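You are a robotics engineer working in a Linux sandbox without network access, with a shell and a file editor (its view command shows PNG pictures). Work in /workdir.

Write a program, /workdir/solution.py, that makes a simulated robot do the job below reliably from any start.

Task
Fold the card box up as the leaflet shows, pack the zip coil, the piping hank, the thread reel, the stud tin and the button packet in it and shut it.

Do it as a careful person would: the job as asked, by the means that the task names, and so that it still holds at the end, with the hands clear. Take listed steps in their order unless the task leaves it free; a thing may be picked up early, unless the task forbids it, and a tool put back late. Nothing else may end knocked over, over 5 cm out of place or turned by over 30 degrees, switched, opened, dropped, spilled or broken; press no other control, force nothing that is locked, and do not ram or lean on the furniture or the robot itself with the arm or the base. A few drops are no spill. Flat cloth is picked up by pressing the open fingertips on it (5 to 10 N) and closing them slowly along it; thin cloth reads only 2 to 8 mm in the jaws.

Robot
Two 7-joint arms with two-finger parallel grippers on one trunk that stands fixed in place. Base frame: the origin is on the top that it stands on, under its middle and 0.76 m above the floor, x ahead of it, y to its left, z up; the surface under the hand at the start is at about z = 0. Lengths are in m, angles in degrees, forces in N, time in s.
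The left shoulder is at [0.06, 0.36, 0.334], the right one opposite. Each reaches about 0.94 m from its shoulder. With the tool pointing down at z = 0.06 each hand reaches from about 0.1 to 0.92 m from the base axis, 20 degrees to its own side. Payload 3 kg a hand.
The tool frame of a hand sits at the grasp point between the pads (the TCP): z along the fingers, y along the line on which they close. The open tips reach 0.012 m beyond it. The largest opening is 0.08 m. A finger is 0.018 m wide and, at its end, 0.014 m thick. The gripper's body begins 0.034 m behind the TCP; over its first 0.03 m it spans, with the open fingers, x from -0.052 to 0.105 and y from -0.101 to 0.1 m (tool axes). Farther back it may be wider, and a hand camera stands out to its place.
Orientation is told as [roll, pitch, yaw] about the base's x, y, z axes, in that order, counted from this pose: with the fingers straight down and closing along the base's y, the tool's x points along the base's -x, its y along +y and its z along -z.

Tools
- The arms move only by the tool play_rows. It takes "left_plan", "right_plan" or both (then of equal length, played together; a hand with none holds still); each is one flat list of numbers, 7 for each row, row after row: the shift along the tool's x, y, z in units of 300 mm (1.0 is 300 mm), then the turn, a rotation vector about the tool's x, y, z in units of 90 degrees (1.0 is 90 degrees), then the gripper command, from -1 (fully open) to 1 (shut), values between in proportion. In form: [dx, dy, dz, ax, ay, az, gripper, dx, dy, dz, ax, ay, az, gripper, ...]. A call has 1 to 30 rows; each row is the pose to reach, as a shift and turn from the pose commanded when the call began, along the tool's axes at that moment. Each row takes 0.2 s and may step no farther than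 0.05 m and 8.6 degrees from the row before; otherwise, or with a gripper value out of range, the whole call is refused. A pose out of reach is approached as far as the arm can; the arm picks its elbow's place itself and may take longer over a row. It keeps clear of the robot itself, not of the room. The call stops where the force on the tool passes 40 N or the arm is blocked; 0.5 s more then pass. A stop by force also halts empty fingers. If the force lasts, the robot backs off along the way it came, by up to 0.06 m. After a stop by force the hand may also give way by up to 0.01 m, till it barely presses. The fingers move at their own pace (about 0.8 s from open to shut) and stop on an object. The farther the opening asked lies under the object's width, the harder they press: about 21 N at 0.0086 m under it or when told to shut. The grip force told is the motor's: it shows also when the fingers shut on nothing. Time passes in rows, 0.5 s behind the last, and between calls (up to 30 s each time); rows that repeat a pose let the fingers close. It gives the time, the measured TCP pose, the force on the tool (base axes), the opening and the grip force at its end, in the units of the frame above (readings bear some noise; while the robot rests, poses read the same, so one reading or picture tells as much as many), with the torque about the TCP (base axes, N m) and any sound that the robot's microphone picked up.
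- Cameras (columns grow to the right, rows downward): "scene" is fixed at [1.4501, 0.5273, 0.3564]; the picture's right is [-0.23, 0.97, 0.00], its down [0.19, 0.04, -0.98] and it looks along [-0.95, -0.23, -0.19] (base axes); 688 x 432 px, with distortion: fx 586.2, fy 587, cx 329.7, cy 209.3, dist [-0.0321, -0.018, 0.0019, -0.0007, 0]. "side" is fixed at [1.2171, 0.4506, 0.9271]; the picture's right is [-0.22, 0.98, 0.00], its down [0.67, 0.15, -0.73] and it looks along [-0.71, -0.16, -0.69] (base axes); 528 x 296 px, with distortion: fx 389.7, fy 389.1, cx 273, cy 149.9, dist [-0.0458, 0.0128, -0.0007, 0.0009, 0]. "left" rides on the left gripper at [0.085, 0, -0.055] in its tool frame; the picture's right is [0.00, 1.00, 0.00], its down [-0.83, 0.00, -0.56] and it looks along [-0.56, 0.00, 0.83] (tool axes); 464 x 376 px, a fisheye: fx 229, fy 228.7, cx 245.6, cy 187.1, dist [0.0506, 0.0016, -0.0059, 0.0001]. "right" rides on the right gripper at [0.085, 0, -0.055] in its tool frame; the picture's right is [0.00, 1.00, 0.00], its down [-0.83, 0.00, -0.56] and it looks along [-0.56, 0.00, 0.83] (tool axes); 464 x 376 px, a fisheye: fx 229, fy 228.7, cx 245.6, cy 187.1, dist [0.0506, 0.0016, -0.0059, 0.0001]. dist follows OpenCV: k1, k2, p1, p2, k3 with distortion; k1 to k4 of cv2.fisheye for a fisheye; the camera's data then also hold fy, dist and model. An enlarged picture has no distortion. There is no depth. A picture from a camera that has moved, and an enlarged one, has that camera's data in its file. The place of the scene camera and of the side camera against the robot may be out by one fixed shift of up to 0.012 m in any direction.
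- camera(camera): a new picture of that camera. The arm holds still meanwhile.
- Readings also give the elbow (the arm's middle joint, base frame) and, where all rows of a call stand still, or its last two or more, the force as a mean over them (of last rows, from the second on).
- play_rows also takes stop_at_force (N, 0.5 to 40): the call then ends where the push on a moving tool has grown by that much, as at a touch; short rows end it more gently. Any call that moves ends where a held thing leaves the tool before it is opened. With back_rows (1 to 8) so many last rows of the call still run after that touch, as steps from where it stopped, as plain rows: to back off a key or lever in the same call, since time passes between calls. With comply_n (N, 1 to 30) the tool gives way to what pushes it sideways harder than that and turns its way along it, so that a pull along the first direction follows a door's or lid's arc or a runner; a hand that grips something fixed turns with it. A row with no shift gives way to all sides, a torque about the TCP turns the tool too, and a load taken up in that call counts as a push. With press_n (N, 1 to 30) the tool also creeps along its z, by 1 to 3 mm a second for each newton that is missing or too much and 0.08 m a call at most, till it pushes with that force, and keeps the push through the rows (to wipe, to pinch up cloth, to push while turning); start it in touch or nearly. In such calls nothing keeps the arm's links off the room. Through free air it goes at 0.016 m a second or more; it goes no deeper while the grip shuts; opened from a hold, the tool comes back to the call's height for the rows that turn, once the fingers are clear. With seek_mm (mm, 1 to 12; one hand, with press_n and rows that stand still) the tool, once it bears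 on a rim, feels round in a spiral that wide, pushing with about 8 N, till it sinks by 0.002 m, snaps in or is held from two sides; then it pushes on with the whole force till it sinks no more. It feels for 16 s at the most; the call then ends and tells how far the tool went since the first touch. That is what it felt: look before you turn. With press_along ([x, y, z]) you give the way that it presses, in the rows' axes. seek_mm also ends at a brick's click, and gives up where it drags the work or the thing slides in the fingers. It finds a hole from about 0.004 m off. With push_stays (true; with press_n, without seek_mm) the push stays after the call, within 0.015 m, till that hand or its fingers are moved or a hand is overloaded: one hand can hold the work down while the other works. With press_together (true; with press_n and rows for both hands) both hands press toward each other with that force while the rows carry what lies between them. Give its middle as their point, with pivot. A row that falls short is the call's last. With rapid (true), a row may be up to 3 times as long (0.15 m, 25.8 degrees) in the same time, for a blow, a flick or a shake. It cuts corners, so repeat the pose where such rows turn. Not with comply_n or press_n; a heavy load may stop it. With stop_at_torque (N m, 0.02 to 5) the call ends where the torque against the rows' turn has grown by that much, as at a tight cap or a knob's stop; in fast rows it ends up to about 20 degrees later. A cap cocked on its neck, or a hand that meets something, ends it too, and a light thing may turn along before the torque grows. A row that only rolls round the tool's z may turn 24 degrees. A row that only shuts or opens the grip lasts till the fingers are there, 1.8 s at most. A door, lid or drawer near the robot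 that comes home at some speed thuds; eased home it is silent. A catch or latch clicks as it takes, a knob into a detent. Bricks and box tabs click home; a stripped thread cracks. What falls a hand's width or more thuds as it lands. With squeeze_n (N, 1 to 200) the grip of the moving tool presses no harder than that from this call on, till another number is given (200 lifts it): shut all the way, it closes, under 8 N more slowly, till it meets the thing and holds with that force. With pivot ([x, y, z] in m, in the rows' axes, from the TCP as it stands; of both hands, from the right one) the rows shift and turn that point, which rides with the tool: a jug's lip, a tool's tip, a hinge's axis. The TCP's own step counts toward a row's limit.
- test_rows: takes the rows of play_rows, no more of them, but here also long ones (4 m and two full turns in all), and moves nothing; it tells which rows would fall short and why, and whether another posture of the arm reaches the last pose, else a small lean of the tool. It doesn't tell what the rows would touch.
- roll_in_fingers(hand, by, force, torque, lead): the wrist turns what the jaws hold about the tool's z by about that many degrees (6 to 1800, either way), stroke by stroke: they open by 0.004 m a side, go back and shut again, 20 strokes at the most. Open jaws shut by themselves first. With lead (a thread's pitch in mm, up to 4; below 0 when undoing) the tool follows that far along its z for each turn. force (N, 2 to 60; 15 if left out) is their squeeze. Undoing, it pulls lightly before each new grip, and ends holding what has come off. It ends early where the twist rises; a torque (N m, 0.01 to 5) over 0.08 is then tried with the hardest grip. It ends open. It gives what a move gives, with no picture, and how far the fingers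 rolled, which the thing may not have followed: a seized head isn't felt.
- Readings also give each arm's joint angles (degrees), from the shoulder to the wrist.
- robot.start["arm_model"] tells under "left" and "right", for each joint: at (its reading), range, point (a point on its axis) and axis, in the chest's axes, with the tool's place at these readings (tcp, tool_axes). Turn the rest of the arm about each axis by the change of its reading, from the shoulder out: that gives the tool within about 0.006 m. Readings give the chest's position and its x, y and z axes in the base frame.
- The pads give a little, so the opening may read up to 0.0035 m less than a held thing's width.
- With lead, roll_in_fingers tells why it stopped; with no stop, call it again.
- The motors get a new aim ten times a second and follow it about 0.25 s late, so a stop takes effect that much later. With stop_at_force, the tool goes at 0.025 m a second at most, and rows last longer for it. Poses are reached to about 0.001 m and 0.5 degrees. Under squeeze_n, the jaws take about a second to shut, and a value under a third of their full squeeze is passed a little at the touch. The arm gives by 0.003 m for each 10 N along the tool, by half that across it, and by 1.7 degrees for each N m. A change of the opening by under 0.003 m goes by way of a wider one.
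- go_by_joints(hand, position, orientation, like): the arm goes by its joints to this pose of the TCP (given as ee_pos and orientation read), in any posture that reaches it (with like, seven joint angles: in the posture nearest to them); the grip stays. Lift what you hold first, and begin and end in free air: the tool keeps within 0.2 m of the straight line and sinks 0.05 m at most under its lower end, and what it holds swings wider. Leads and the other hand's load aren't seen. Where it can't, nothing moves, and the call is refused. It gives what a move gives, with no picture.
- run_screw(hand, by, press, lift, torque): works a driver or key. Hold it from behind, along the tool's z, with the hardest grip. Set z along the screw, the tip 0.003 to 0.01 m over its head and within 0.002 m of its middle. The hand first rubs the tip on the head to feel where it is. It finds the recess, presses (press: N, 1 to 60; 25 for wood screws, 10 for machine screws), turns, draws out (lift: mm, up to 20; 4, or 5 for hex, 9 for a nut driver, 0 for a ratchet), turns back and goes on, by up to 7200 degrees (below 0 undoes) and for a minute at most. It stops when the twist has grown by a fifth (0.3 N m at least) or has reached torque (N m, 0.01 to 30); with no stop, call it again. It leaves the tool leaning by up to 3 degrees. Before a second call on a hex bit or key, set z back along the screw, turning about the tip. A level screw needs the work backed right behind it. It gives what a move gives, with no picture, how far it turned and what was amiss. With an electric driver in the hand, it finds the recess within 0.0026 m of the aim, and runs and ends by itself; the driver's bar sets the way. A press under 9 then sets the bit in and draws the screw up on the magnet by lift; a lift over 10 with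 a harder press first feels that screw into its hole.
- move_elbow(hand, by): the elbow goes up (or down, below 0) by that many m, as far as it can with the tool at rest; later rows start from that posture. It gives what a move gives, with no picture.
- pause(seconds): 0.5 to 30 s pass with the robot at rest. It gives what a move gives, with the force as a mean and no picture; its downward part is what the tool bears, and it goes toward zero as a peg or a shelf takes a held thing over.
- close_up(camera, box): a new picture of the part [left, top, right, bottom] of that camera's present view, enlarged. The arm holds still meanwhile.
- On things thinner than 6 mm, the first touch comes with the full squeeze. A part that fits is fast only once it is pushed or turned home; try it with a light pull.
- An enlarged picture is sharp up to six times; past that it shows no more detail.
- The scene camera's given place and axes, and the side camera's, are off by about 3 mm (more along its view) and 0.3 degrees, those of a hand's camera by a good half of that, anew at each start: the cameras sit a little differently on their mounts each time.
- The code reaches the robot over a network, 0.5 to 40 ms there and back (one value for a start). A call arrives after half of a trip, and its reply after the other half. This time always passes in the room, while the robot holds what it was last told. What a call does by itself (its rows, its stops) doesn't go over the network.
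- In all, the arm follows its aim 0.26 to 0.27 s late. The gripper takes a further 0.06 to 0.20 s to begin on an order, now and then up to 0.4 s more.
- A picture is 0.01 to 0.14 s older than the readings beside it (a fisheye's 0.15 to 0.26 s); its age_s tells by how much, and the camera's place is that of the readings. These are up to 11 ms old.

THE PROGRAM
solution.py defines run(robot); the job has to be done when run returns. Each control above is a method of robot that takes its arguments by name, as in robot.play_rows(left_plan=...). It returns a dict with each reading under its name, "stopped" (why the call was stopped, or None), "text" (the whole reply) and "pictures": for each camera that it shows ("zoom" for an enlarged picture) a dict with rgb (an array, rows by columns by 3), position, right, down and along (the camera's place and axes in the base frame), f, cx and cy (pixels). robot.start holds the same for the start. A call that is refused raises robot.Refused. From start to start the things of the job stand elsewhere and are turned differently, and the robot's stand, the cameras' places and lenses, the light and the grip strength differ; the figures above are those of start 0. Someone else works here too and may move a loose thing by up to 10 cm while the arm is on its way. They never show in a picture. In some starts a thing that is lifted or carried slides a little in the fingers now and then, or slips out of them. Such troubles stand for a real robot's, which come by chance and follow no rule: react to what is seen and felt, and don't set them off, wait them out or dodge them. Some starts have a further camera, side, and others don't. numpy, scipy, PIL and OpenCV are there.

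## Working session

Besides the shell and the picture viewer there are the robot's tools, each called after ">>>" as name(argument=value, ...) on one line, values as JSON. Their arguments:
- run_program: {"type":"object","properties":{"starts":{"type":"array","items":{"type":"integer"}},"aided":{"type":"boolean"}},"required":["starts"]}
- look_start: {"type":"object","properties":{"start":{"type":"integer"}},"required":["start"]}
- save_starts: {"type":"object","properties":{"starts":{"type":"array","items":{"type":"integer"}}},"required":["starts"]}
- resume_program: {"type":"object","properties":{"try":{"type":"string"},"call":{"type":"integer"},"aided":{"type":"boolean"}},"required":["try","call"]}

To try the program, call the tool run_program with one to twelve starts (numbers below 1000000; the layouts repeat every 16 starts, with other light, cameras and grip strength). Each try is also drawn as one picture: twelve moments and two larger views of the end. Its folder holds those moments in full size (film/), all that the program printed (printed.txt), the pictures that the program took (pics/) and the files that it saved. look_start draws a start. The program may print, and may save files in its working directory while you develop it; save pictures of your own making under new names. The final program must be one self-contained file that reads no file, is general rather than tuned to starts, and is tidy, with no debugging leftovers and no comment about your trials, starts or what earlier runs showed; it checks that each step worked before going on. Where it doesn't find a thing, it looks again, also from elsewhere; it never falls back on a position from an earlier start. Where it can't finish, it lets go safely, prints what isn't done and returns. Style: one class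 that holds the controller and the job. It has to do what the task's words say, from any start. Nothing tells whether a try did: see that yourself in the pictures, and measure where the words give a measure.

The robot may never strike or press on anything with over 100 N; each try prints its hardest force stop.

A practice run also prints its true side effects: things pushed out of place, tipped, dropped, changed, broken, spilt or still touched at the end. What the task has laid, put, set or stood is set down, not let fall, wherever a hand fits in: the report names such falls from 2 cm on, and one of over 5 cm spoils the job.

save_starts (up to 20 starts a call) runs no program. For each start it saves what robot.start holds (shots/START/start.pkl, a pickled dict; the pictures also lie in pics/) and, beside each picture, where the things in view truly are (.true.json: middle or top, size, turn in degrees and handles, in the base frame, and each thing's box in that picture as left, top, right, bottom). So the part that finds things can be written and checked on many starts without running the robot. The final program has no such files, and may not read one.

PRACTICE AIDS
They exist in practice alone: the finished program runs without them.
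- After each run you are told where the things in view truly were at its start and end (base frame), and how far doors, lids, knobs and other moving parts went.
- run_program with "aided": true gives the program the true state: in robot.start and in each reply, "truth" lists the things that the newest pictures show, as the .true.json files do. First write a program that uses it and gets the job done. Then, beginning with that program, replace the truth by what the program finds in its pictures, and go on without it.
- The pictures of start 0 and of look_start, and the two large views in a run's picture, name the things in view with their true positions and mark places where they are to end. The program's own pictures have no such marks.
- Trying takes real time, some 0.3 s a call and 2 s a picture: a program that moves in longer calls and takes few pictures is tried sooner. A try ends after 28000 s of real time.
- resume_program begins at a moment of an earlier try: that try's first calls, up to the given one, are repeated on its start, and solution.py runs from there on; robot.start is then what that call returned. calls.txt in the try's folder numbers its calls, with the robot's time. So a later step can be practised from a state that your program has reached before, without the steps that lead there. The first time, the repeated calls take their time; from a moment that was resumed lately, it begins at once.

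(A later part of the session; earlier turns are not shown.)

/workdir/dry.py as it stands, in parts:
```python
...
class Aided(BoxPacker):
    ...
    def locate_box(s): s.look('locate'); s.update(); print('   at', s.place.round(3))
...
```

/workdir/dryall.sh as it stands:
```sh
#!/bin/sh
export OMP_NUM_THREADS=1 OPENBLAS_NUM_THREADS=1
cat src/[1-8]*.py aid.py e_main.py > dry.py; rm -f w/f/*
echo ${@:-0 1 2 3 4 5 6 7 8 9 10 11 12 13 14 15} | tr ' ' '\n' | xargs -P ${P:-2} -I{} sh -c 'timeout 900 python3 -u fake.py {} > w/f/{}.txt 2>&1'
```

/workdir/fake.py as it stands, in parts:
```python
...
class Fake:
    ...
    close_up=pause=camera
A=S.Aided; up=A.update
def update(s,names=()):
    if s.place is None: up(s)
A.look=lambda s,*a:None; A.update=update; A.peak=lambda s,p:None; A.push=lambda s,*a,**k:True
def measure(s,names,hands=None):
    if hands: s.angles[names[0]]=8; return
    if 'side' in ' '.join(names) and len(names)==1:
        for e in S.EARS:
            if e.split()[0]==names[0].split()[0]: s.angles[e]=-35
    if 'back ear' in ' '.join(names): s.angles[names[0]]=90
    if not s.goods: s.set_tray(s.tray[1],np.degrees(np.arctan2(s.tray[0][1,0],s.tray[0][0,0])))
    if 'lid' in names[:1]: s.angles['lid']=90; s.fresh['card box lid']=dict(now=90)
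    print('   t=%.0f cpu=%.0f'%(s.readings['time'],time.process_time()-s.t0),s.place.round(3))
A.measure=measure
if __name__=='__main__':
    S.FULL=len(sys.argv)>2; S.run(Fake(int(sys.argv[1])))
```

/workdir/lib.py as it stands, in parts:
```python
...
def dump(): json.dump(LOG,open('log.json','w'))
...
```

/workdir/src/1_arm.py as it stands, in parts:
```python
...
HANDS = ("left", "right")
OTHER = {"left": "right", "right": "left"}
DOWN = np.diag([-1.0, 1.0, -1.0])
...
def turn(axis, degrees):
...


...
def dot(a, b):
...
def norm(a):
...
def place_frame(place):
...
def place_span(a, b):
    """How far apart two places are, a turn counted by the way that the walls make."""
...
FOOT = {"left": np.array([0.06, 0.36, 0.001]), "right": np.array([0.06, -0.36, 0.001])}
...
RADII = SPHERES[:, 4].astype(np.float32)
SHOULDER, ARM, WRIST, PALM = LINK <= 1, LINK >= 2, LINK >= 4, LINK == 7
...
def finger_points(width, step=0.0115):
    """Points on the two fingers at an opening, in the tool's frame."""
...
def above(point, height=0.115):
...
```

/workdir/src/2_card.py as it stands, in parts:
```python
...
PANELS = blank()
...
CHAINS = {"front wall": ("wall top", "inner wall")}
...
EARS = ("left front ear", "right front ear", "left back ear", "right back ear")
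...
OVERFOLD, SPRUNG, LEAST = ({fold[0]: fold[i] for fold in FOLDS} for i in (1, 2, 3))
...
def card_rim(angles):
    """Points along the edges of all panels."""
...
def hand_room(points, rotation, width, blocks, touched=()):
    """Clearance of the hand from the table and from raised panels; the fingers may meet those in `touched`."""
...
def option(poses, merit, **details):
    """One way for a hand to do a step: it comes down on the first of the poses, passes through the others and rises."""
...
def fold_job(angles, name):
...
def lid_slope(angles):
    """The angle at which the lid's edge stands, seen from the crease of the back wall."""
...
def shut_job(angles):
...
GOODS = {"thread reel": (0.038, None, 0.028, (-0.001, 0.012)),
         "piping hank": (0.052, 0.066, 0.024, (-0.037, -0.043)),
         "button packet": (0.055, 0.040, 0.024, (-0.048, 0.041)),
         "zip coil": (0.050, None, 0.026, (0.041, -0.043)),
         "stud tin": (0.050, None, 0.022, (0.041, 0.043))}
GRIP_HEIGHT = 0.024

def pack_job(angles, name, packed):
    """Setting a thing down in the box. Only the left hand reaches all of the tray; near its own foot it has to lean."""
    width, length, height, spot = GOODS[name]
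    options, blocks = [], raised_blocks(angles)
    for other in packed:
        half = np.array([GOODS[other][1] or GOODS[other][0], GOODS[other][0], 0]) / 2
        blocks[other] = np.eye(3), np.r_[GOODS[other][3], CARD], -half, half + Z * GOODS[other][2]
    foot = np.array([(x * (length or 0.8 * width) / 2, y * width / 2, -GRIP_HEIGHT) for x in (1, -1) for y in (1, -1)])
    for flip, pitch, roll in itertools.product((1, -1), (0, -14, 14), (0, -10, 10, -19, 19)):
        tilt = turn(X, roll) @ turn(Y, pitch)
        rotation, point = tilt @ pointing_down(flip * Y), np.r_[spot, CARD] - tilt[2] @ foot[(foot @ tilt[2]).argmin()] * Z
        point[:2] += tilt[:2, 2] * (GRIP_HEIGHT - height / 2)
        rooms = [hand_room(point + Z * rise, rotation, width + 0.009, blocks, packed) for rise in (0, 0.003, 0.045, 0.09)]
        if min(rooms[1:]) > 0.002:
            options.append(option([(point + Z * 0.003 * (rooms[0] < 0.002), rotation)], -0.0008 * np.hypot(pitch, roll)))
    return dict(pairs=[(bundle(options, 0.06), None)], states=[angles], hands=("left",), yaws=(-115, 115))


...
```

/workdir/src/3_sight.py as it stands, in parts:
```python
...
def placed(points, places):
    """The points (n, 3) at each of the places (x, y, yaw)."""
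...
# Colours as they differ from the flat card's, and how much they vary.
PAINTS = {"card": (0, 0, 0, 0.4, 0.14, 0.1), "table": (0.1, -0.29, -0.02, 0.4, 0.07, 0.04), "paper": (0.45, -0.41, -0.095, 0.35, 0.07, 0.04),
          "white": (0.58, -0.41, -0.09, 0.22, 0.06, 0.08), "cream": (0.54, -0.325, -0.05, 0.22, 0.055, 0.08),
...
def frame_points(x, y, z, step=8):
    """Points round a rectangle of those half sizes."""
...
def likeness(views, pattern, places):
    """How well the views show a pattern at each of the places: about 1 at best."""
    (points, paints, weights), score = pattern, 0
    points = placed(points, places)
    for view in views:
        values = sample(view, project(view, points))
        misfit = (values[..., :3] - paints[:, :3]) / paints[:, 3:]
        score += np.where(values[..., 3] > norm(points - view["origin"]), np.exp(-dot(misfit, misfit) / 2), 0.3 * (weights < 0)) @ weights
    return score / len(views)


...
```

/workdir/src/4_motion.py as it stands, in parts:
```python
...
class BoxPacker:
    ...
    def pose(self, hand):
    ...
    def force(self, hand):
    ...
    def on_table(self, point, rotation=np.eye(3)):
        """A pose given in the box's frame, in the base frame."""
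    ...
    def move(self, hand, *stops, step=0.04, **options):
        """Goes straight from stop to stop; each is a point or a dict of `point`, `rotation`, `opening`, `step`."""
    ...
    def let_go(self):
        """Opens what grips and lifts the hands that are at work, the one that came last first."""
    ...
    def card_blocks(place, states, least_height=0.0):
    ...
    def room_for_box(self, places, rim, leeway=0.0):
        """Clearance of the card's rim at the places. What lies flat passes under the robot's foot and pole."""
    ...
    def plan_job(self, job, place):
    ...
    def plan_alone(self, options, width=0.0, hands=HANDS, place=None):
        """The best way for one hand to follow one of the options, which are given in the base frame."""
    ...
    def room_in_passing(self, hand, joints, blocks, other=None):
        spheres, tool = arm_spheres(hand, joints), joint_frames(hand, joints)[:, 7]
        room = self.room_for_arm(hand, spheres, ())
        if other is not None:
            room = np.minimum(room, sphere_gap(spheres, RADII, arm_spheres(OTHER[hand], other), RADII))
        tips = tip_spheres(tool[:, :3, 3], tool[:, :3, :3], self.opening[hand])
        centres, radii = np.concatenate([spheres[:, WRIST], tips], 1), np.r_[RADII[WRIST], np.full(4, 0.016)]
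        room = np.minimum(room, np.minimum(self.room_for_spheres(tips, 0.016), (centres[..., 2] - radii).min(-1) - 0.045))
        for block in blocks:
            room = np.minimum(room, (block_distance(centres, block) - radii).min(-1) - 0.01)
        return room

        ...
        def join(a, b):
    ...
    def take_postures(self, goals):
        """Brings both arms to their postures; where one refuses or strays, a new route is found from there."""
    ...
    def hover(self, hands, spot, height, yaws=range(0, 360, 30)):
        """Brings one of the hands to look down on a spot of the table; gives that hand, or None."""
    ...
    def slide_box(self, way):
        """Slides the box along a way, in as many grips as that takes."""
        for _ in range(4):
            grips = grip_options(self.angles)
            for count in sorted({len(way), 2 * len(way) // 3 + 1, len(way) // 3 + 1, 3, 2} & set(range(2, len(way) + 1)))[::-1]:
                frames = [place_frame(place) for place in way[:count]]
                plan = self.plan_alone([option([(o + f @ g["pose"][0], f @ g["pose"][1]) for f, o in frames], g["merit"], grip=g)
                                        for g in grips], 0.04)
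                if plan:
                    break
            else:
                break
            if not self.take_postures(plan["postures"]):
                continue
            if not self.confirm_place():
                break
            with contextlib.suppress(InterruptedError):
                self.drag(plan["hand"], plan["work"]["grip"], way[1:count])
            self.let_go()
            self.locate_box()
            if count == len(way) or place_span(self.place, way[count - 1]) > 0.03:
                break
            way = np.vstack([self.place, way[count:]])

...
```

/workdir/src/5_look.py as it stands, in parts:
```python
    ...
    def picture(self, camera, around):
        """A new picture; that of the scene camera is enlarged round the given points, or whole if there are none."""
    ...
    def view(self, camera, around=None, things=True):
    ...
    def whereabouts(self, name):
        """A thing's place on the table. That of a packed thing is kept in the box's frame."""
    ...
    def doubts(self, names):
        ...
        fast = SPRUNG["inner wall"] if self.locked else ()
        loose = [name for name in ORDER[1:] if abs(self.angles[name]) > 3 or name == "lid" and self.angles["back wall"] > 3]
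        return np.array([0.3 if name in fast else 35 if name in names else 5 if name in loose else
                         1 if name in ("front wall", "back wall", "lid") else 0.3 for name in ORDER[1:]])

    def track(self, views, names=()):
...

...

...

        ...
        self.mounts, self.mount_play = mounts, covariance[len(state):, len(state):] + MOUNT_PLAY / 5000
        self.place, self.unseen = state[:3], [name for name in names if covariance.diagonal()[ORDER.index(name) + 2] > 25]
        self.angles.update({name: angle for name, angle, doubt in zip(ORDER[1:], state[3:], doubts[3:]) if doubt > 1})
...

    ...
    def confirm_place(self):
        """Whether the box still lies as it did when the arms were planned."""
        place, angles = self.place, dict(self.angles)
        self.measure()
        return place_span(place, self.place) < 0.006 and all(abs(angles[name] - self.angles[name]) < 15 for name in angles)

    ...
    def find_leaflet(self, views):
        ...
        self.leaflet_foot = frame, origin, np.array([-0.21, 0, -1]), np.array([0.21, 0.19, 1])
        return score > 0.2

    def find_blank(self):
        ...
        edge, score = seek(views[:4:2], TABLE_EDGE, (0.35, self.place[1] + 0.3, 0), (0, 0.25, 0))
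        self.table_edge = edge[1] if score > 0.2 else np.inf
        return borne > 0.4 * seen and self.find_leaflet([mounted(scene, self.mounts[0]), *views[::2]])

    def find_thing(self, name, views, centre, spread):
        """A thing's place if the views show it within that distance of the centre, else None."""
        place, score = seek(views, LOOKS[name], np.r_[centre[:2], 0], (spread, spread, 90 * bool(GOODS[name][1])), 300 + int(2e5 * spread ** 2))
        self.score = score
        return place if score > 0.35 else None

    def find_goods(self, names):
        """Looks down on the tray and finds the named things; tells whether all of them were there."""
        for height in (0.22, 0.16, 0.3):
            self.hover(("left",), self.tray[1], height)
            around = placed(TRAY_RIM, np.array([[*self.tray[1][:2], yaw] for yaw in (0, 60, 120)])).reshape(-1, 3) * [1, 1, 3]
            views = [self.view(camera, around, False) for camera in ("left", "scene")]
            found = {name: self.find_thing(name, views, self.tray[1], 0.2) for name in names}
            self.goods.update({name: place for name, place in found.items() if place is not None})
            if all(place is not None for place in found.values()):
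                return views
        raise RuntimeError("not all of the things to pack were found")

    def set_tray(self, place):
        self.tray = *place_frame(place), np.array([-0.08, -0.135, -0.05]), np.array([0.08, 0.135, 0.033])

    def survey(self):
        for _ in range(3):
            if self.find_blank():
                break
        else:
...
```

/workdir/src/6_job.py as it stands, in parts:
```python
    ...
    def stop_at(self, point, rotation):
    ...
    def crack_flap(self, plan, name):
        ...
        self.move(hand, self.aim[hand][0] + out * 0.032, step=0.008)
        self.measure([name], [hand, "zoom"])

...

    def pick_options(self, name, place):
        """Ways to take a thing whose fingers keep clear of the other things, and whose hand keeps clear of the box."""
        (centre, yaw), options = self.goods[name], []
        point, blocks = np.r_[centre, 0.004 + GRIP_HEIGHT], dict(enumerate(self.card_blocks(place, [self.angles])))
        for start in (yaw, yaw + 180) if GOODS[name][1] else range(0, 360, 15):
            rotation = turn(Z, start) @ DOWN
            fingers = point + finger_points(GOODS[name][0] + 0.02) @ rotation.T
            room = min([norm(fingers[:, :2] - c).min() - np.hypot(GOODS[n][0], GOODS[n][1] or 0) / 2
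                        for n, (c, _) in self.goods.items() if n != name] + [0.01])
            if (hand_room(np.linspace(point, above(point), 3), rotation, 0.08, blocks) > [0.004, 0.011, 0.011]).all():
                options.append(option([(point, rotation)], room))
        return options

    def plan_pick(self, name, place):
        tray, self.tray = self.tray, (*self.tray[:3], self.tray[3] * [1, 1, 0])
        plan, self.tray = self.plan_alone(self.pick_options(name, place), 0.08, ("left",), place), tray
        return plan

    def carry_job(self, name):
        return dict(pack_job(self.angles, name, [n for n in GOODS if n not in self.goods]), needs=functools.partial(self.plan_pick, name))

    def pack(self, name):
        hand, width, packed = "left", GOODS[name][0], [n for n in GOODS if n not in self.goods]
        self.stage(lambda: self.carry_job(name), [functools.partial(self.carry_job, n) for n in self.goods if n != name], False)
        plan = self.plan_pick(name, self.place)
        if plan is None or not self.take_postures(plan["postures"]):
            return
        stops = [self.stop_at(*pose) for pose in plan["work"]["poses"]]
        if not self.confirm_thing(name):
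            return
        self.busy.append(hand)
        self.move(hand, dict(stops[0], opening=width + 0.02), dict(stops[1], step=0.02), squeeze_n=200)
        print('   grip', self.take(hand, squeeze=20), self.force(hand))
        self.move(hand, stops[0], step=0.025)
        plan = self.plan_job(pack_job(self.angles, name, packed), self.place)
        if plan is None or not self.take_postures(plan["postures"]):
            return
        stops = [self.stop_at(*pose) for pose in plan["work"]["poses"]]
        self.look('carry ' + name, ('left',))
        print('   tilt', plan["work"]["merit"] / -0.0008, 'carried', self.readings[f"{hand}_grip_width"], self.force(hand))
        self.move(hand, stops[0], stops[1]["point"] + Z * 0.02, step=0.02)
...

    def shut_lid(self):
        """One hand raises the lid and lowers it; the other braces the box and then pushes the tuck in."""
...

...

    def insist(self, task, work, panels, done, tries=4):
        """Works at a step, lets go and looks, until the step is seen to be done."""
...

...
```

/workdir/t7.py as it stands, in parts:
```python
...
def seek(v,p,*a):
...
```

View /workdir/w/m.png

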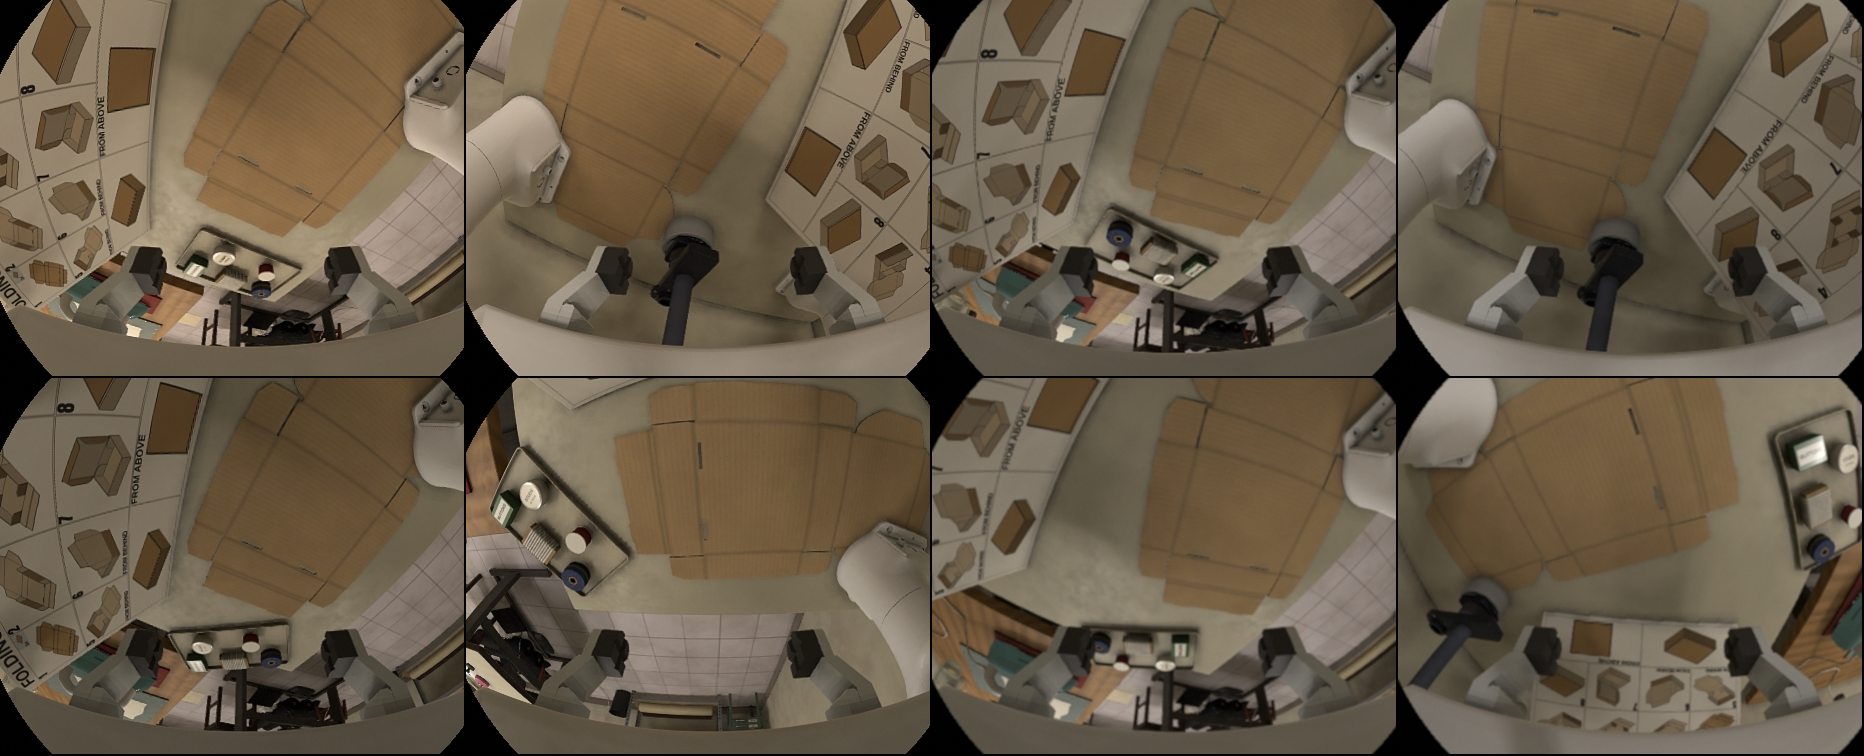

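```bash
cd /workdir && python3 - <<'E'
s=open('src/3_sight.py').read()
s=s.replace("np.exp(-dot(misfit, misfit) / 2), 0.3 * (weights < 0)) @ weights","np.exp(-dot(misfit, misfit) / 2), 0.1 * (weights < 0)) @ weights")
s=s.replace('"paper": (0.45, -0.41, -0.095, 0.35, 0.07, 0.04)','"paper": (0.35, -0.39, -0.09, 0.4, 0.08, 0.04)')
open('src/3_sight.py','w').write(s)
s=open('src/5_look.py').read()
s=s.replace("        return score > 0.2\n","        return score > 0.1\n")
s=s.replace("self.table_edge = edge[1] if score > 0.2 else np.inf","self.table_edge = edge[1] + 0.004").replace("return borne > 0.4 * seen and self","print('edge %.2f' % score, end=' ')\n        return borne > 0.4 * seen and score > 0.04 and self")
open('src/5_look.py','w').write(s)
E
(timeout 550 python3 t6.py 0 > w/a.txt 2>&1 &  timeout 550 python3 t6.py 1 > w/b.txt 2>&1; wait); cat w/a.txt w/b.txt; timeout 200 python3 t5.py | cut -c1-75 | paste - -
```

```text
edge 0.47 16 box [-1.6  0.3 -0.2] 0.55 edge -10 leaf [ 10.5 -95.2   0.3] tray [ 1.  -0.3 -0.4] goods 2.7 17s
edge 0.21 18 box [-0.7 -0.7  0.2] 0.59 edge -10 leaf [  6.7 -93.4   0.5] tray [1.4 0.6 0.6] goods 1.2 15s
edge 0.38 20 box [-0.4 -0.7  0.1] 0.54 edge -6 leaf [  0.2 -94.6   0.2] tray [-0.5 -1.1 -0.4] goods 2.2 14s
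edge 0.41 23 box [-1.2  0.5 -0. ] 0.53 edge -0 leaf [  6.2 -91.9   0.3] tray [-1.1  1.1 -0.2] goods 1.4 14s
edge 0.27 25 box [-1.1 -0.3 -0.1] 0.67 edge -7 leaf [  5.  -91.7  -0.3] tray [-10.4  -0.    0.3] goods 3.4 15s
edge 0.20 27 box [-0.4 -1.1 -0. ] 0.63 edge 14 leaf [  4.7 -90.6  -0. ] tray [ 0.7 -0.8 -0.1] goods 2.4 14s
edge 0.37 32 box [-0.   0.  -0.1] 0.49 edge -9 leaf [ -0.6 -94.4   0.3] tray [ 3.2 -0.1 -0.1] goods 3.0 13s
edge 0.21 34 box [-0.1 -1.3  0. ] 0.58 edge -11 leaf [ -1.1 -91.3  -0.2] tray [ 1.  -1.1  0.3] goods 2.2 13s
edge 0.30 37 box [-0.2  0.6 -0.1] 0.59 edge 5 leaf [ -0.2 -95.1  -0.8] tray [-0.1  0.8 -0.1] goods 2.3 18s
edge 0.24 40 box [-0.1  0.3 -0.1] 0.64 edge 2 leaf [  1.2 -93.   -0.3] tray [-0.2  1.2 -0.6] goods 1.1 18s
edge 0.18 44 box [ 0.1  0.4 -0.2] 0.56 edge 12 leaf [ -1.7 -91.5   0.9] tray [-0.2  0.5  0.5] goods 2.2 17s
edge 0.15 46 box [-0.6  0.6 -0.1] 0.67 edge -12 leaf [ -6.9 -93.   -1.1] tray [-0.3  2.1  0.1] goods 1.8 18s
edge 0.42 17 box [-0.8 -0.6 -0.1] 0.64 edge -2 leaf [ -0.2 -94.8  -0.1] tray [1.4 0.  0.2] goods 2.1 17s
edge 0.27 19 box [-1.8 -1.8 -0.2] 0.51 edge -4 leaf [  8.6 -91.7  -0.4] tray [-0.3 -0.9  0.7] goods 3.0 15s
edge 0.33 21 box [-1.5 -0.6 -0.2] 0.59 edge -3 leaf [  1.4 -96.9  -0.3] tray [ 0.3 -1.2 -0.3] goods 3.9 14s
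edge 0.17 24 box [ 0.1 -0.2  0.1] 0.63 edge -5 leaf  tray [ 0.7  1.3 -0.5] goods 1.9 14s
edge 0.19 26 box [-0.3 -0.7  0.1] 0.63 edge -0 leaf [ -0.5 -96.    0.2] tray [2.6 1.3 0.1] goods 1.6 15s
edge 0.59 29 box [-0.3  2.2  0.1] 0.62 edge 9 leaf [  0.4 -94.    0.4] tray [-0.2  3.6 -0.1] goods 5.7 15s
edge 0.46 33 box [-0.9 -1.1  0. ] 0.59 edge -7 leaf [ -0.8 -96.2  -0.1] tray [-0.6 -0.9  0.2] goods 3.4 13s
edge 0.38 36 box [ 0.4 -0.4  0.1] 0.47 edge -1 leaf [ -0.6 -96.3   0.3] tray [ 1.6  0.1 -0.4] goods 2.0 14s
edge 0.21 39 box [-0.5 -2.2  0.1] 0.50 edge -4 leaf [  7.6 -90.1   0.5] tray [ 0.4 -1.1  0.1] goods 3.3 20s
edge 0.18 42 box [-0.2  0.2 -0. ] 0.62 edge 3 leaf [ -7.4 -92.    0.4] tray [3.  1.7 0. ] goods 2.3 15s
edge 0.45 45 box [-0.7  1.   0. ] 0.61 edge 3 leaf [-13.9 -93.2  -1.3] tray [1.3 2.4 0.3] goods 4.9 17s
edge 0.09 47 box [-1.4 -0.4 -0.2] 0.65 edge -10 leaf  tray [ 0.4 -1.5  0.3] goods 6.0 17s
0 blank [-13.    2.4   0.9] 0.26 leaf [-29.8  -5.2  -0.7] 0.59 zip coil [-1	1 blank [-2.3 -3.9 -0.9] 0.38 leaf [ 2.5 -5.2 -0.9] 0.66 zip coil [ 2.4 -2.
2 blank [-6.2  6.7 -0. ] 0.38 leaf [-19.3   0.8  -0.2] 0.54 zip coil [-7.2 	3 blank [10.1 -7.2  0. ] 0.39 leaf [  2.3 -11.7  -0.3] 0.57 zip coil [ 9.1 
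4 blank [-6.6  0.7 -0.2] 0.49 leaf [-12.4  -4.1  -0.4] 0.61 zip coil [-0.5 	5 blank [-13.2  -5.1   1. ] 0.30 leaf [-33.9  -7.4   0.6] 0.51 zip coil [-1
6 blank [-2.5 10.5 -0.2] 0.27 leaf [-15.1  -2.1  -1.5] 0.63 zip coil [-4.5 	7 blank [ 5.9  2.2 -0. ] 0.37 leaf [3.4 0.4 0.4] 0.53 zip coil [5.9 3.2] 0.
8 blank [-11.9  -2.4  -1.7] 0.35 leaf [-10.2  -9.8  -0.1] 0.62 zip coil [-3	9 blank [ 0.5 -0.8 -0.1] 0.32 leaf [-14.  -10.3  -0.1] 0.53 zip coil [0.3 1
10 blank [-11.3  -9.3  -0.3] 0.28 leaf [-18.5 -21.5  -0.5] 0.58 zip coil [-	11 blank [  5.9 -13.   -0. ] 0.39 leaf [ -1.7 -20.6  -0.9] 0.52 zip coil [ 
12 blank [ 1.2 -9.4  0.1] 0.32 leaf [ -0.5 -12.2   0.1] 0.63 zip coil [ 5.1	13 blank [ 3.  -2.1  0.1] 0.44 leaf [ 0.  -6.8 -1. ] 0.55 zip coil [ 0.8 -4
14 blank [-15.1  -0.9   0.2] 0.35 leaf [-22.9  -9.6  -2.5] 0.53 zip coil [-	15 blank [-2.5  0.7  0. ] 0.35 leaf [-10.6 -10.5  -2.1] 0.52 zip coil [-2.9
```

```bash
cd /workdir && python3 - <<'E'
s=open('src/5_look.py').read()
s=s.replace("        print('edge %.2f' % score, end=' ')\n","")
a=s.index("    def find_thing"); b=s.index("    def set_tray")
s=s[:a]+'''    def find_thing(self, name, views, centre, spread):
        """Looks for a thing within that distance of the centre, notes it as packed or loose, and tells whether it is there."""
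        place, score = seek(views, LOOKS[name], np.r_[centre[:2], 0], (spread, spread, 90 * bool(GOODS[name][1])), 300 + int(2e5 * spread ** 2))
        self.score = score
        if score < (0.35 if spread > 0.03 else 0.25):
            return False
        spot = np.r_[(place - self.place)[:2] @ turn(Z, self.place[2])[:2, :2], place[2] - self.place[2]]
        inside = abs(spot[0]) < 0.07 and abs(spot[1]) < 0.085
        (self.goods if inside else self.packed).pop(name, None)
        (self.packed if inside else self.goods)[name] = spot if inside else place
        return True

    def find_goods(self, names):
        """Looks for the things from above the tray, and for those that are missing from elsewhere; gives the last views."""
        tray, box = self.tray[1], place_frame(self.place)[1]
        for spot, height in ((tray, 0.22), (box, 0.22), (tray, 0.16), ((tray + box) / 2, 0.3)):
            self.hover(("left",), spot, height)
            around = placed(frame_points(0.15, 0.15, 0.02, 0.3), spot[None])[0]
            views = [self.view(camera, around, False) for camera in ("left", "scene")]
            names = [name for name in names if not any(self.find_thing(name, views[:count], spot, 0.2) for count in (2, 1))]
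            if not names:
                return views
        raise RuntimeError(f"the {names[0]} wasn't found")

'''+s[b:]
s=s.replace('''35 if name in names else 5 if name in loose else
                         1 if name in ("front wall", "back wall", "lid") else 0.3 for name in ORDER[1:]])''','''35 if name in names else 15 if name in jutting else 5 if name in loose else
                         1 if name in ("front wall", "back wall", "lid") else 0.3 for name in ORDER[1:]])''')
s=s.replace('''        return np.array([0.3 if name in fast''','''        jutting = [name for name in EARS if self.angles[PANELS[name][0]] > 50 > self.angles[name]]
        return np.array([0.3 if name in fast''')
s=s.replace('''[name for name in names if covariance.diagonal()[ORDER.index(name) + 2] > 25]''','''[name for name in names if covariance.diagonal()[ORDER.index(name) + 2] > 25 and name not in CHAINS["front wall"]]''')
open('src/5_look.py','w').write(s)

s=open('src/4_motion.py').read()
s=s.replace("            self.locate_box()\n","            self.measure()\n")
s=s.replace("np.r_[RADII[WRIST], np.full(4, 0.016)]","np.r_[RADII[WRIST], np.full(4, 0.036 if hand in self.gripping else 0.016)]")
open('src/4_motion.py','w').write(s)

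s=open('src/6_job.py').read()
s=s.replace('self.measure([name], [hand, "zoom"])','self.measure([name], (hand, "scene"))')
a=s.index("    def pick_options"); b=s.index("    def shut_lid")
s=s[:a]+'''    def pick_options(self, name, place):
        """Ways to take a thing whose fingers keep clear of the other things, and whose hand keeps clear of the box."""
        (width, length, *_), yaw, options = GOODS[name], self.goods[name][2], []
        point, blocks = np.r_[self.goods[name][:2], 0.004 + GRIP_HEIGHT], dict(enumerate(self.card_blocks(place, [self.angles])))
        for start, play in itertools.product((yaw, yaw + 180) if length else range(0, 360, 15), (0.02, 0.011)):
            rotation = turn(Z, start) @ DOWN
            fingers = finger_points(width + play)
            fingers = point + fingers[fingers[:, 2] > -0.012] @ rotation.T
            room = min([thing_distance(fingers, other, at).min() for other, at in self.goods.items() if other != name] + [0.01])
            if room > 0.001 and (hand_room(np.linspace(point, above(point), 3), rotation, 0.08, blocks) > [0.004, 0.011, 0.011]).all():
                options.append(option([(point, rotation)], room + play, opening=width + play))
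        return options

    def plan_pick(self, name, place):
        tray, self.tray = self.tray, (*self.tray[:3], self.tray[3] * [1, 1, 0])
        plan, self.tray = self.plan_alone(self.pick_options(name, place), 0.08, ("left",), place), tray
        return plan

    def carry_job(self, name):
        return dict(pack_job(self.angles, name, list(self.packed)), needs=functools.partial(self.plan_pick, name))

    def holds(self, name):
        return abs(self.readings["left_grip_width"] + 0.001 - GOODS[name][0]) < 0.006

    def pick_up(self, name, plan):
        """Comes down on a thing, looking on the way whether it is still there, and lifts it; tells whether it has it."""
        planned, rotation = self.goods[name], self.on_table(*plan["work"]["poses"][1])[1]
        self.busy.append("left")
        self.move("left", dict(opening=plan["work"]["opening"]), squeeze_n=200)
        for height in (0.066, 0.004 + GRIP_HEIGHT):
            if not self.find_thing(name, [self.view("left", things=False)], planned, 0.015) or name not in self.goods:
                return False
            twist = (self.goods[name][2] - planned[2] + 90) % 180 - 90
            if norm(self.goods[name][:2] - planned[:2]) > 0.008 or abs(twist) > 12:
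                return False
            self.move("left", dict(point=np.r_[self.goods[name][:2], height], rotation=turn(Z, twist) @ rotation), step=0.02,
                      **dict(stop_at_force=8) if height < 0.05 else {})
        self.take("left", squeeze=20)
        if self.holds(name):
            self.move("left", above(self.aim["left"][0]), step=0.025)
        return self.holds(name)

    def carry(self, name):
        """Brings the thing in the hand over its spot in the box; gives the pose in which to set it down, or None."""
        for _ in range(3):
            plan = self.plan_job(pack_job(self.angles, name, list(self.packed)), self.place)
            with contextlib.suppress(InterruptedError):
                if plan and self.take_postures(plan["postures"]) and self.confirm_place():
                    return self.stop_at(*plan["work"]["poses"][1])
        return None

    def pack(self, name):
        """Takes a thing from the tray and sets it down in the box, or back on the tray if it can't get there."""
        self.stage(lambda: self.carry_job(name), [functools.partial(self.carry_job, other) for other in self.goods if other != name], False)
        plan = self.plan_pick(name, self.place)
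        if plan is None or not self.take_postures(plan["postures"]):
            return
        seen, source = False, self.stop_at(*plan["work"]["poses"][1])
        with contextlib.suppress(InterruptedError):
            if self.pick_up(name, plan):
                goal = self.carry(name)
                if goal is None:
                    self.take_postures(plan["postures"])
                    goal = dict(point=np.r_[self.aim["left"][0][:2], source["point"][2]])
                with contextlib.suppress(InterruptedError):
                    if self.holds(name):
                        self.move("left", dict(goal, point=above(goal["point"])), goal["point"] + Z * 0.045, step=0.02)
                        self.move("left", goal["point"] - Z * 0.001, step=0.004, stop_at_force=4)
                self.let_go()
                seen = self.find_thing(name, [self.view("left", things=False)], goal["point"], 0.025)
        if not seen:
            self.let_go()
            self.find_goods(list(self.goods))

    def pack_all(self):
        """Packs the middle of the box first, then what lies nearest to the left arm, whose hand leans over the rest."""
        def rank(name):
            spot = self.on_table(np.r_[GOODS[name][3], 0])[0]
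            return not self.pick_options(name, self.place), name != "thread reel", norm(spot - FOOT["left"])

        self.find_goods(list(self.goods))
        for _ in range(4 * len(GOODS)):
            if self.goods:
                name = min(self.goods, key=rank)
                print("pack the", name)
                with contextlib.suppress(InterruptedError):
                    self.pack(name)
                self.let_go()
            elif self.all_packed():
                self.tray[3][2] = 0.013
                return
        raise RuntimeError("it didn't manage to pack everything")

    def all_packed(self):
        self.hover(HANDS, self.place, 0.2)
        self.measure()
        hand = min(HANDS, key=lambda h: norm(self.pose(h)[0] - self.on_table(0.17 * Z)[0]))
        views = [self.view(hand, things=False)]
        missing = [name for name in GOODS if not self.find_thing(name, views, self.whereabouts(name), 0.025)]
        if missing:
            self.find_goods(missing)
        return not self.goods

'''+s[b:]
a=s.index("    def insist")
s=s[:a]+'''    def insist(self, task, work, panels, lack):
        """Works at a step, lets go and looks, until it lacks no more degrees; after two tries a few may be lacking."""
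        for tolerance in (0, 0, 4, 7, 10, 12):
            if lack() <= tolerance:
                return
            if tolerance < 12:
                print(task)
                with contextlib.suppress(InterruptedError):
                    work()
                self.let_go()
                self.measure(panels)
        raise RuntimeError(f"it didn't manage to {task}")

    def fold(self, name):
        """Folds a panel; the place for it is chosen with an eye to the step that follows."""
        following, folded = dict(itertools.pairwise(OVERFOLD)).get(name), lambda: {**self.angles, **SPRUNG[name]}
        ahead = [lambda: fold_job(folded(), following) if following else shut_job(folded())]
        special = {"inner wall": self.roll_front, "back wall": self.lift_lid}
        work = special.get(name) or functools.partial(self.fold_ear if name in EARS else self.fold_flap, name)
        lack = {"inner wall": lambda: 90 * (not self.locked), "back wall": lambda: 3 * (LEAST[name] - lid_slope(self.angles))}
        self.insist(f"fold the {name}", lambda: work(ahead), list(SPRUNG[name]), lack.get(name, lambda: LEAST[name] - self.angles[name]))

    def shut(self):
        def attempt():
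            self.fold("back wall")
            with contextlib.suppress(InterruptedError):
                self.shut_lid()
            self.let_go()
            self.hover(HANDS, self.place, 0.25)
            self.call("pause", seconds=3)

        self.insist("shut the lid", attempt, ["back wall"], lambda: 5 * (174 - self.angles["back wall"] - self.angles["lid"]))

    def run(self):
        steps = [("finding the things", self.survey), *((f"folding the {name}", functools.partial(self.fold, name)) for name in OVERFOLD),
                 ("packing", self.pack_all), ("shutting the lid", self.shut)]
        try:
            while steps:
                steps[0][1]()
                del steps[0]
            print("The box is folded, packed and shut.")
        except (RuntimeError, InterruptedError, self.robot.Refused) as trouble:
            self.let_go()
            print(f"Stopped: {trouble}. Not done:", ", ".join(step for step, _ in steps))
'''
open('src/6_job.py','w').write(s)
s=open('src/2_card.py').read()
s=s.replace('''def pack_job(angles''','''def thing_distance(points, name, place):
    """How far points lie from a thing's side."""
    width, length = GOODS[name][:2]
    local = (points[:, :2] - place[:2]) @ turn(Z, place[2])[:2, :2]
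    return norm(np.maximum(np.abs(local) - (length / 2, width / 2), 0)) if length else norm(local) - width / 2


def pack_job(angles''')
open('src/2_card.py','w').write(s)
E
cat src/9_run.py; python3 -V
cp aid.py old/aid_ctx13.py; cat > aid.py <<'E'

import json, time, pickle, traceback, sys
np.set_printoptions(suppress=True)
NAMES = {n: 'card box ' + n.replace('wing', 'lid wing').replace('tuck', 'lid flap') for n in PANELS}
class Aided(BoxPacker):
    def __init__(s, robot):
        s.T = {}; s.fresh = {}; s.pics = {}; s.n = 0; s.log = []; s.calls = 0; s.t0 = time.process_time(); super().__init__(robot); s.note(robot.start)
    def note(s, r):
        s.log.append({k: v for k, v in r.items() if k.startswith(('left_', 'right_')) or k == 'time'})
        tr = r.get('truth')
        for t in (tr['things'] if isinstance(tr, dict) else tr or []): s.T[t['name']] = t; s.fresh[t['name']] = t
        for l in r.get('text', '').split('\n'):
            if 'out of reach' in l or 'heard' in l and l != 'heard: click': print('!!', l[:170])
        if r.get('stopped') and 'changed by as much' not in r['stopped']: print('STOP #%d' % s.calls, r['stopped'][:85])
    def call(s, control, **k):
        if control not in ('camera', 'close_up'): s.fresh = {}; s.pics = {}
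        s.calls += 1
        try: r = super().call(control, **k)
        except s.robot.Refused as e: print('REF', end=' '); s.log.append(dict(refused=k, now={h: s.readings[h+'_joint angles'] for h in HANDS}, text=str(e))); raise
        s.note(r); s.log[-1]['call'] = control; s.log[-1]['like'] = k.get('like')
        if control in ('camera', 'close_up'): s.pics.update(r.get('pictures', {}))
        return r
    def truth(s):
        if 'card box' not in s.fresh: return s.place, {}
        b = s.T['card box']; yaw = b['yaw']-90; ref = s.place[2]
        A = {n: s.fresh[m]['now'] for n in PANELS for m in (NAMES[n],) if m in s.fresh and 'now' in s.fresh[m]}
        return np.array([*b['centre'][:2], (yaw-ref+180) % 360-180+ref]), A
    def save(s, tag, place=None, angles=None):
        s.n += 1
        pics = {k: dict(v, rgb=cv2.imencode('.png', v['rgb'])[1].tobytes()) for k, v in s.pics.items()}
        if pics: pickle.dump(dict(tag=tag, pics=pics, truth=s.fresh, place=s.place if place is None else place, angles=dict(angles or s.angles), mounts=s.mounts, play=s.mount_play, tints=s.tints, locked=s.locked, goods=s.goods, packed=s.packed, tray=s.tray, leaflet=s.leaflet, foot=s.leaflet_foot, edge=s.table_edge,
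            readings={k: v for k, v in s.readings.items() if k.startswith(('left_', 'right_', 'time'))}), open('look%03d.pkl' % s.n, 'wb'))
    def state(s, A=None): return ' '.join('%s:%.0f' % (''.join(w[0] for w in n.split()).upper() if ' ' in n else n, a) for n, a in (A or s.angles).items() if abs(a) > 1)
    def track(s, views, names=()):
        place, angles = s.place, dict(s.angles); ok = super().track(views, names); s.save('measure ' + ','.join(names), place, angles)
        P, A = s.truth(); bad = {n: a for n, a in A.items() if abs(a - s.angles[n]) > 5}; e = (s.place - P) * [1000, 1000, 1]
        if names or bad or not ok or np.abs(e).max() > 3.5 or place_span(place, s.place) > .006:
            print('   L%d #%d t=%.0f' % (s.n, s.calls, s.readings['time']), 'q%.2f' % s.quality[0], '' if ok else 'LOST', s.state() if names else '', s.place.round(3), 'moved %.0f' % (1000*place_span(place, s.place)), *(['ERR', e.round()] if np.abs(e).max() > 3.5 else []), *(['TRUE', s.state(bad) or bad] if bad else []), *(['UNSEEN', s.unseen] if s.unseen else []))
        return ok
    def find_thing(s, name, views, centre, spread):
        ok = super().find_thing(name, views, centre, spread); t = s.fresh.get(name)
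        if spread < .1 or not ok: s.save('thing ' + name)
        e = 1000*norm(s.whereabouts(name)[:2] - t['centre'][:2]) if t and ok else -1
        if not ok or e > 3.5 or s.score < .45: print('   L%d' % s.n, name, ok, 'score %.2f err %.0f' % (s.score, e), 'packed' * (name in s.packed))
        return ok
    def survey(s):
        super().survey(); s.save('survey'); t = s.T.get('notions tray', {})
        print('survey', s.place.round(3), s.truth()[0].round(3), 'q%.2f' % s.quality[0], 'edge %.3f' % s.table_edge, 'tray', s.tray[1].round(3), t.get('centre'), 'leaf', s.leaflet[1].round(3), 'cpu=%.0f' % (time.process_time()-s.t0))
    def peak(s, plan, cams=None):
        h = plan['hand']; F = place_frame(s.place)[0].T
        for c in cams or (h, 'scene'): s.picture(c, placed(card_rim(s.angles), s.place[None])[0])
        s.save('peak'); P, A = s.truth()
        print('   L%d peak F' % s.n, (F@s.force(h)).round(1), 'H', (F@s.force(OTHER[h])).round(1), 'w', s.readings[h+'_grip_width'], s.state(A) if A else '', (P - s.place).round(3))
    def take(s, hand, *a, **k):
        w = super().take(hand, *a, **k)
        if w > .03 and w < .07 or w < .001: print('   grip', w)
        return w
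    def stage(s, *a, **k):
        p = super().stage(*a, **k); ori = lambda R: Rotation.from_matrix(R@DOWN).as_euler('xyz', degrees=True).round()
        print('  #%d %s works, clear %.3f' % (s.calls, p['hand'], p['clear']), ori(p['work']['poses'][1][1]), *(('hold', p['hold']['poses'][1][0].round(3), ori(p['hold']['poses'][1][1])) if p['hold'] else ())); return p
    def slide_box(s, way): print('  slide', way[0].round(3), '->', way[-1].round(3), 'room %.3f' % s.room_for_box(way, card_rim(s.angles)).min(), 'cpu=%.0f' % (time.process_time()-s.t0)); super().slide_box(way)
E
cat > e_main.py <<'E'
def run(robot):
    with open('out.txt', 'w', buffering=1) as f, contextlib.redirect_stdout(sys.stdout if type(robot).__name__ == 'Fake' else f):
        b = Aided(robot)
        try: b.run()
        except Exception as e: traceback.print_exc(file=sys.stdout)
        finally: json.dump(b.log, open('log.json', 'w'), default=list)
    if type(robot).__name__ != 'Fake': print(open('out.txt').read().splitlines()[-1][:90])
E
python3 - <<'E'
s=open('/workdir/fake.py').read()
a=s.index("A=S.Aided")
s=s[:a]+'''A=S.Aided
EDGE=[.439,.485,.44,.436,.437,.437,.50,.44,.44,.433,.436,.535,.44,.49,.435,.44]
def survey(s):
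    T=s.T; b=T['card box']; s.place=np.array([*b['centre'][:2],(b['yaw']-90+180)%360-180]); s.table_edge=EDGE[int(sys.argv[1])%16]
    t=T['leaflet']; frame,origin=S.place_frame(np.r_[(t['centre']-S.turn(S.Z,t['yaw'])@S.Y*.094)[:2],t['yaw']])
    s.leaflet = frame @ S.turn(S.X, 60), origin, np.array([-0.21, 0, -0.004]), np.array([0.21, 0.305, 0.004]); s.leaflet_foot = frame, origin, np.array([-0.21, 0, -1]), np.array([0.21, 0.19, 1])
    t=T['piping hank']; s.set_tray(np.r_[T['notions tray']['centre'][:2] if 'notions tray' in T else (t['centre']+S.turn(S.Z,t['yaw'])@[.036,0,0])[:2],t['yaw']])
    s.goods={n:np.r_[T[n]['centre'][:2],T[n]['yaw']+90] for n in S.GOODS}
A.survey=survey; A.peak=lambda s,*a:None; A.push=lambda s,*a,**k:True; A.view=lambda s,*a,**k:None; A.holds=lambda s,n:True
def find_thing(s,name,views,centre,spread):
    if spread==.025 and name in s.goods: del s.goods[name]; s.packed[name]=np.r_[S.GOODS[name][3],0]
    return True
A.find_thing=find_thing
def measure(s,names=(),hands=None):
    if not names: return
    if hands: s.angles[names[0]]=8; return
    if 'side' in ' '.join(names) and len(names)==1:
        for e in S.EARS:
            if e.split()[0]==names[0].split()[0]: s.angles[e]=-35
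    if 'back ear' in ' '.join(names): s.angles[names[0]]=90
    print('   t=%.0f cpu=%.0f'%(s.readings['time'],time.process_time()-s.t0),s.place.round(3))
A.measure=measure
if __name__=='__main__':
    S.FULL=len(sys.argv)>2; S.run(Fake(int(sys.argv[1])))
'''
open('/workdir/fake.py','w').write(s)
E
timeout 560 ./dryall.sh 0 2 4 9; tail -n 32 w/f/0.txt; tail -qn 3 w/f/*
```

```text
def run(robot):
    BoxPacker(robot).run()
Python 3.13.15
   crack 0.0
   t=465 cpu=115 [ 0.345  0.34  78.   ]
fold the right wing
  slide [ 0.345  0.34  78.   ] -> [ 0.36   0.355 84.   ] room 0.021 cpu=124
  #216 right works, clear 0.017 [  0.   0. -90.] hold [-0.249 -0.028  0.021] [ 15. -19.  85.]
   crack -0.0
   t=519 cpu=128 [ 0.36   0.355 84.   ]
fold the back wall
  slide [ 0.36   0.355 84.   ] -> [ 0.33  0.34 96.  ] room 0.013 cpu=135
  #240 right works, clear 0.018 [0. 5. 0.] hold [-0.005 -0.102  0.043] [  0. -30. 180.]
   t=562 cpu=137 [ 0.33  0.34 96.  ]
pack the thread reel
  #252 left works, clear 0.009 [10.  0.  0.]
pack the stud tin
  #263 left works, clear 0.007 [-20.  13. 175.]
pack the button packet
  #274 left works, clear 0.018 [19.  0.  0.]
pack the zip coil
  #286 left works, clear 0.015 [ 0. 14.  0.]
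pack the piping hank
  #297 left works, clear 0.011 [0. 0. 0.]
shut the lid
  slide [ 0.33  0.34 96.  ] -> [  0.33    0.325 240.   ] room 0.010 cpu=146
  #326 left works, clear 0.013 [ 0.  0. 90.] hold [0.152 0.    0.026] [  0.   0. -90.]
   tuck 72 [-0.2  0.3 -0.5] [ 0.  -0.2 -0.2]
   tuck 77 [-0.2  0.3 -0.5] [ 0.  -0.2 -0.2]
   tuck 81 [-0.2  0.3 -0.5] [ 0.  -0.2 -0.2]
   tuck 84 [-0.2  0.3 -0.5] [ 0.  -0.2 -0.2]
   tuck 86 [-0.2  0.3 -0.5] [ 0.  -0.2 -0.2]
   tuck 88 [-0.2  0.3 -0.5] [ 0.  -0.2 -0.2]
   t=742 cpu=148 [  0.33    0.325 240.   ]
The box is folded, packed and shut.
   tuck 88 [-0.2  0.3 -0.5] [ 0.  -0.2 -0.2]
   t=742 cpu=148 [  0.33    0.325 240.   ]
The box is folded, packed and shut.
   tuck 88 [-0.3 -0.6  0.1] [-0.2 -0.2  0.3]
   t=753 cpu=142 [  0.33   0.31 240.  ]
The box is folded, packed and shut.
   tuck 88 [0.7 1.3 0.1] [ 0.2  0.7 -0.4]
   t=719 cpu=121 [  0.33    0.235 216.   ]
The box is folded, packed and shut.
   tuck 88 [-0.3  0.9 -0.1] [ 0.4 -0.1  0.4]
   t=744 cpu=148 [  0.33   0.28 228.  ]
The box is folded, packed and shut.
```

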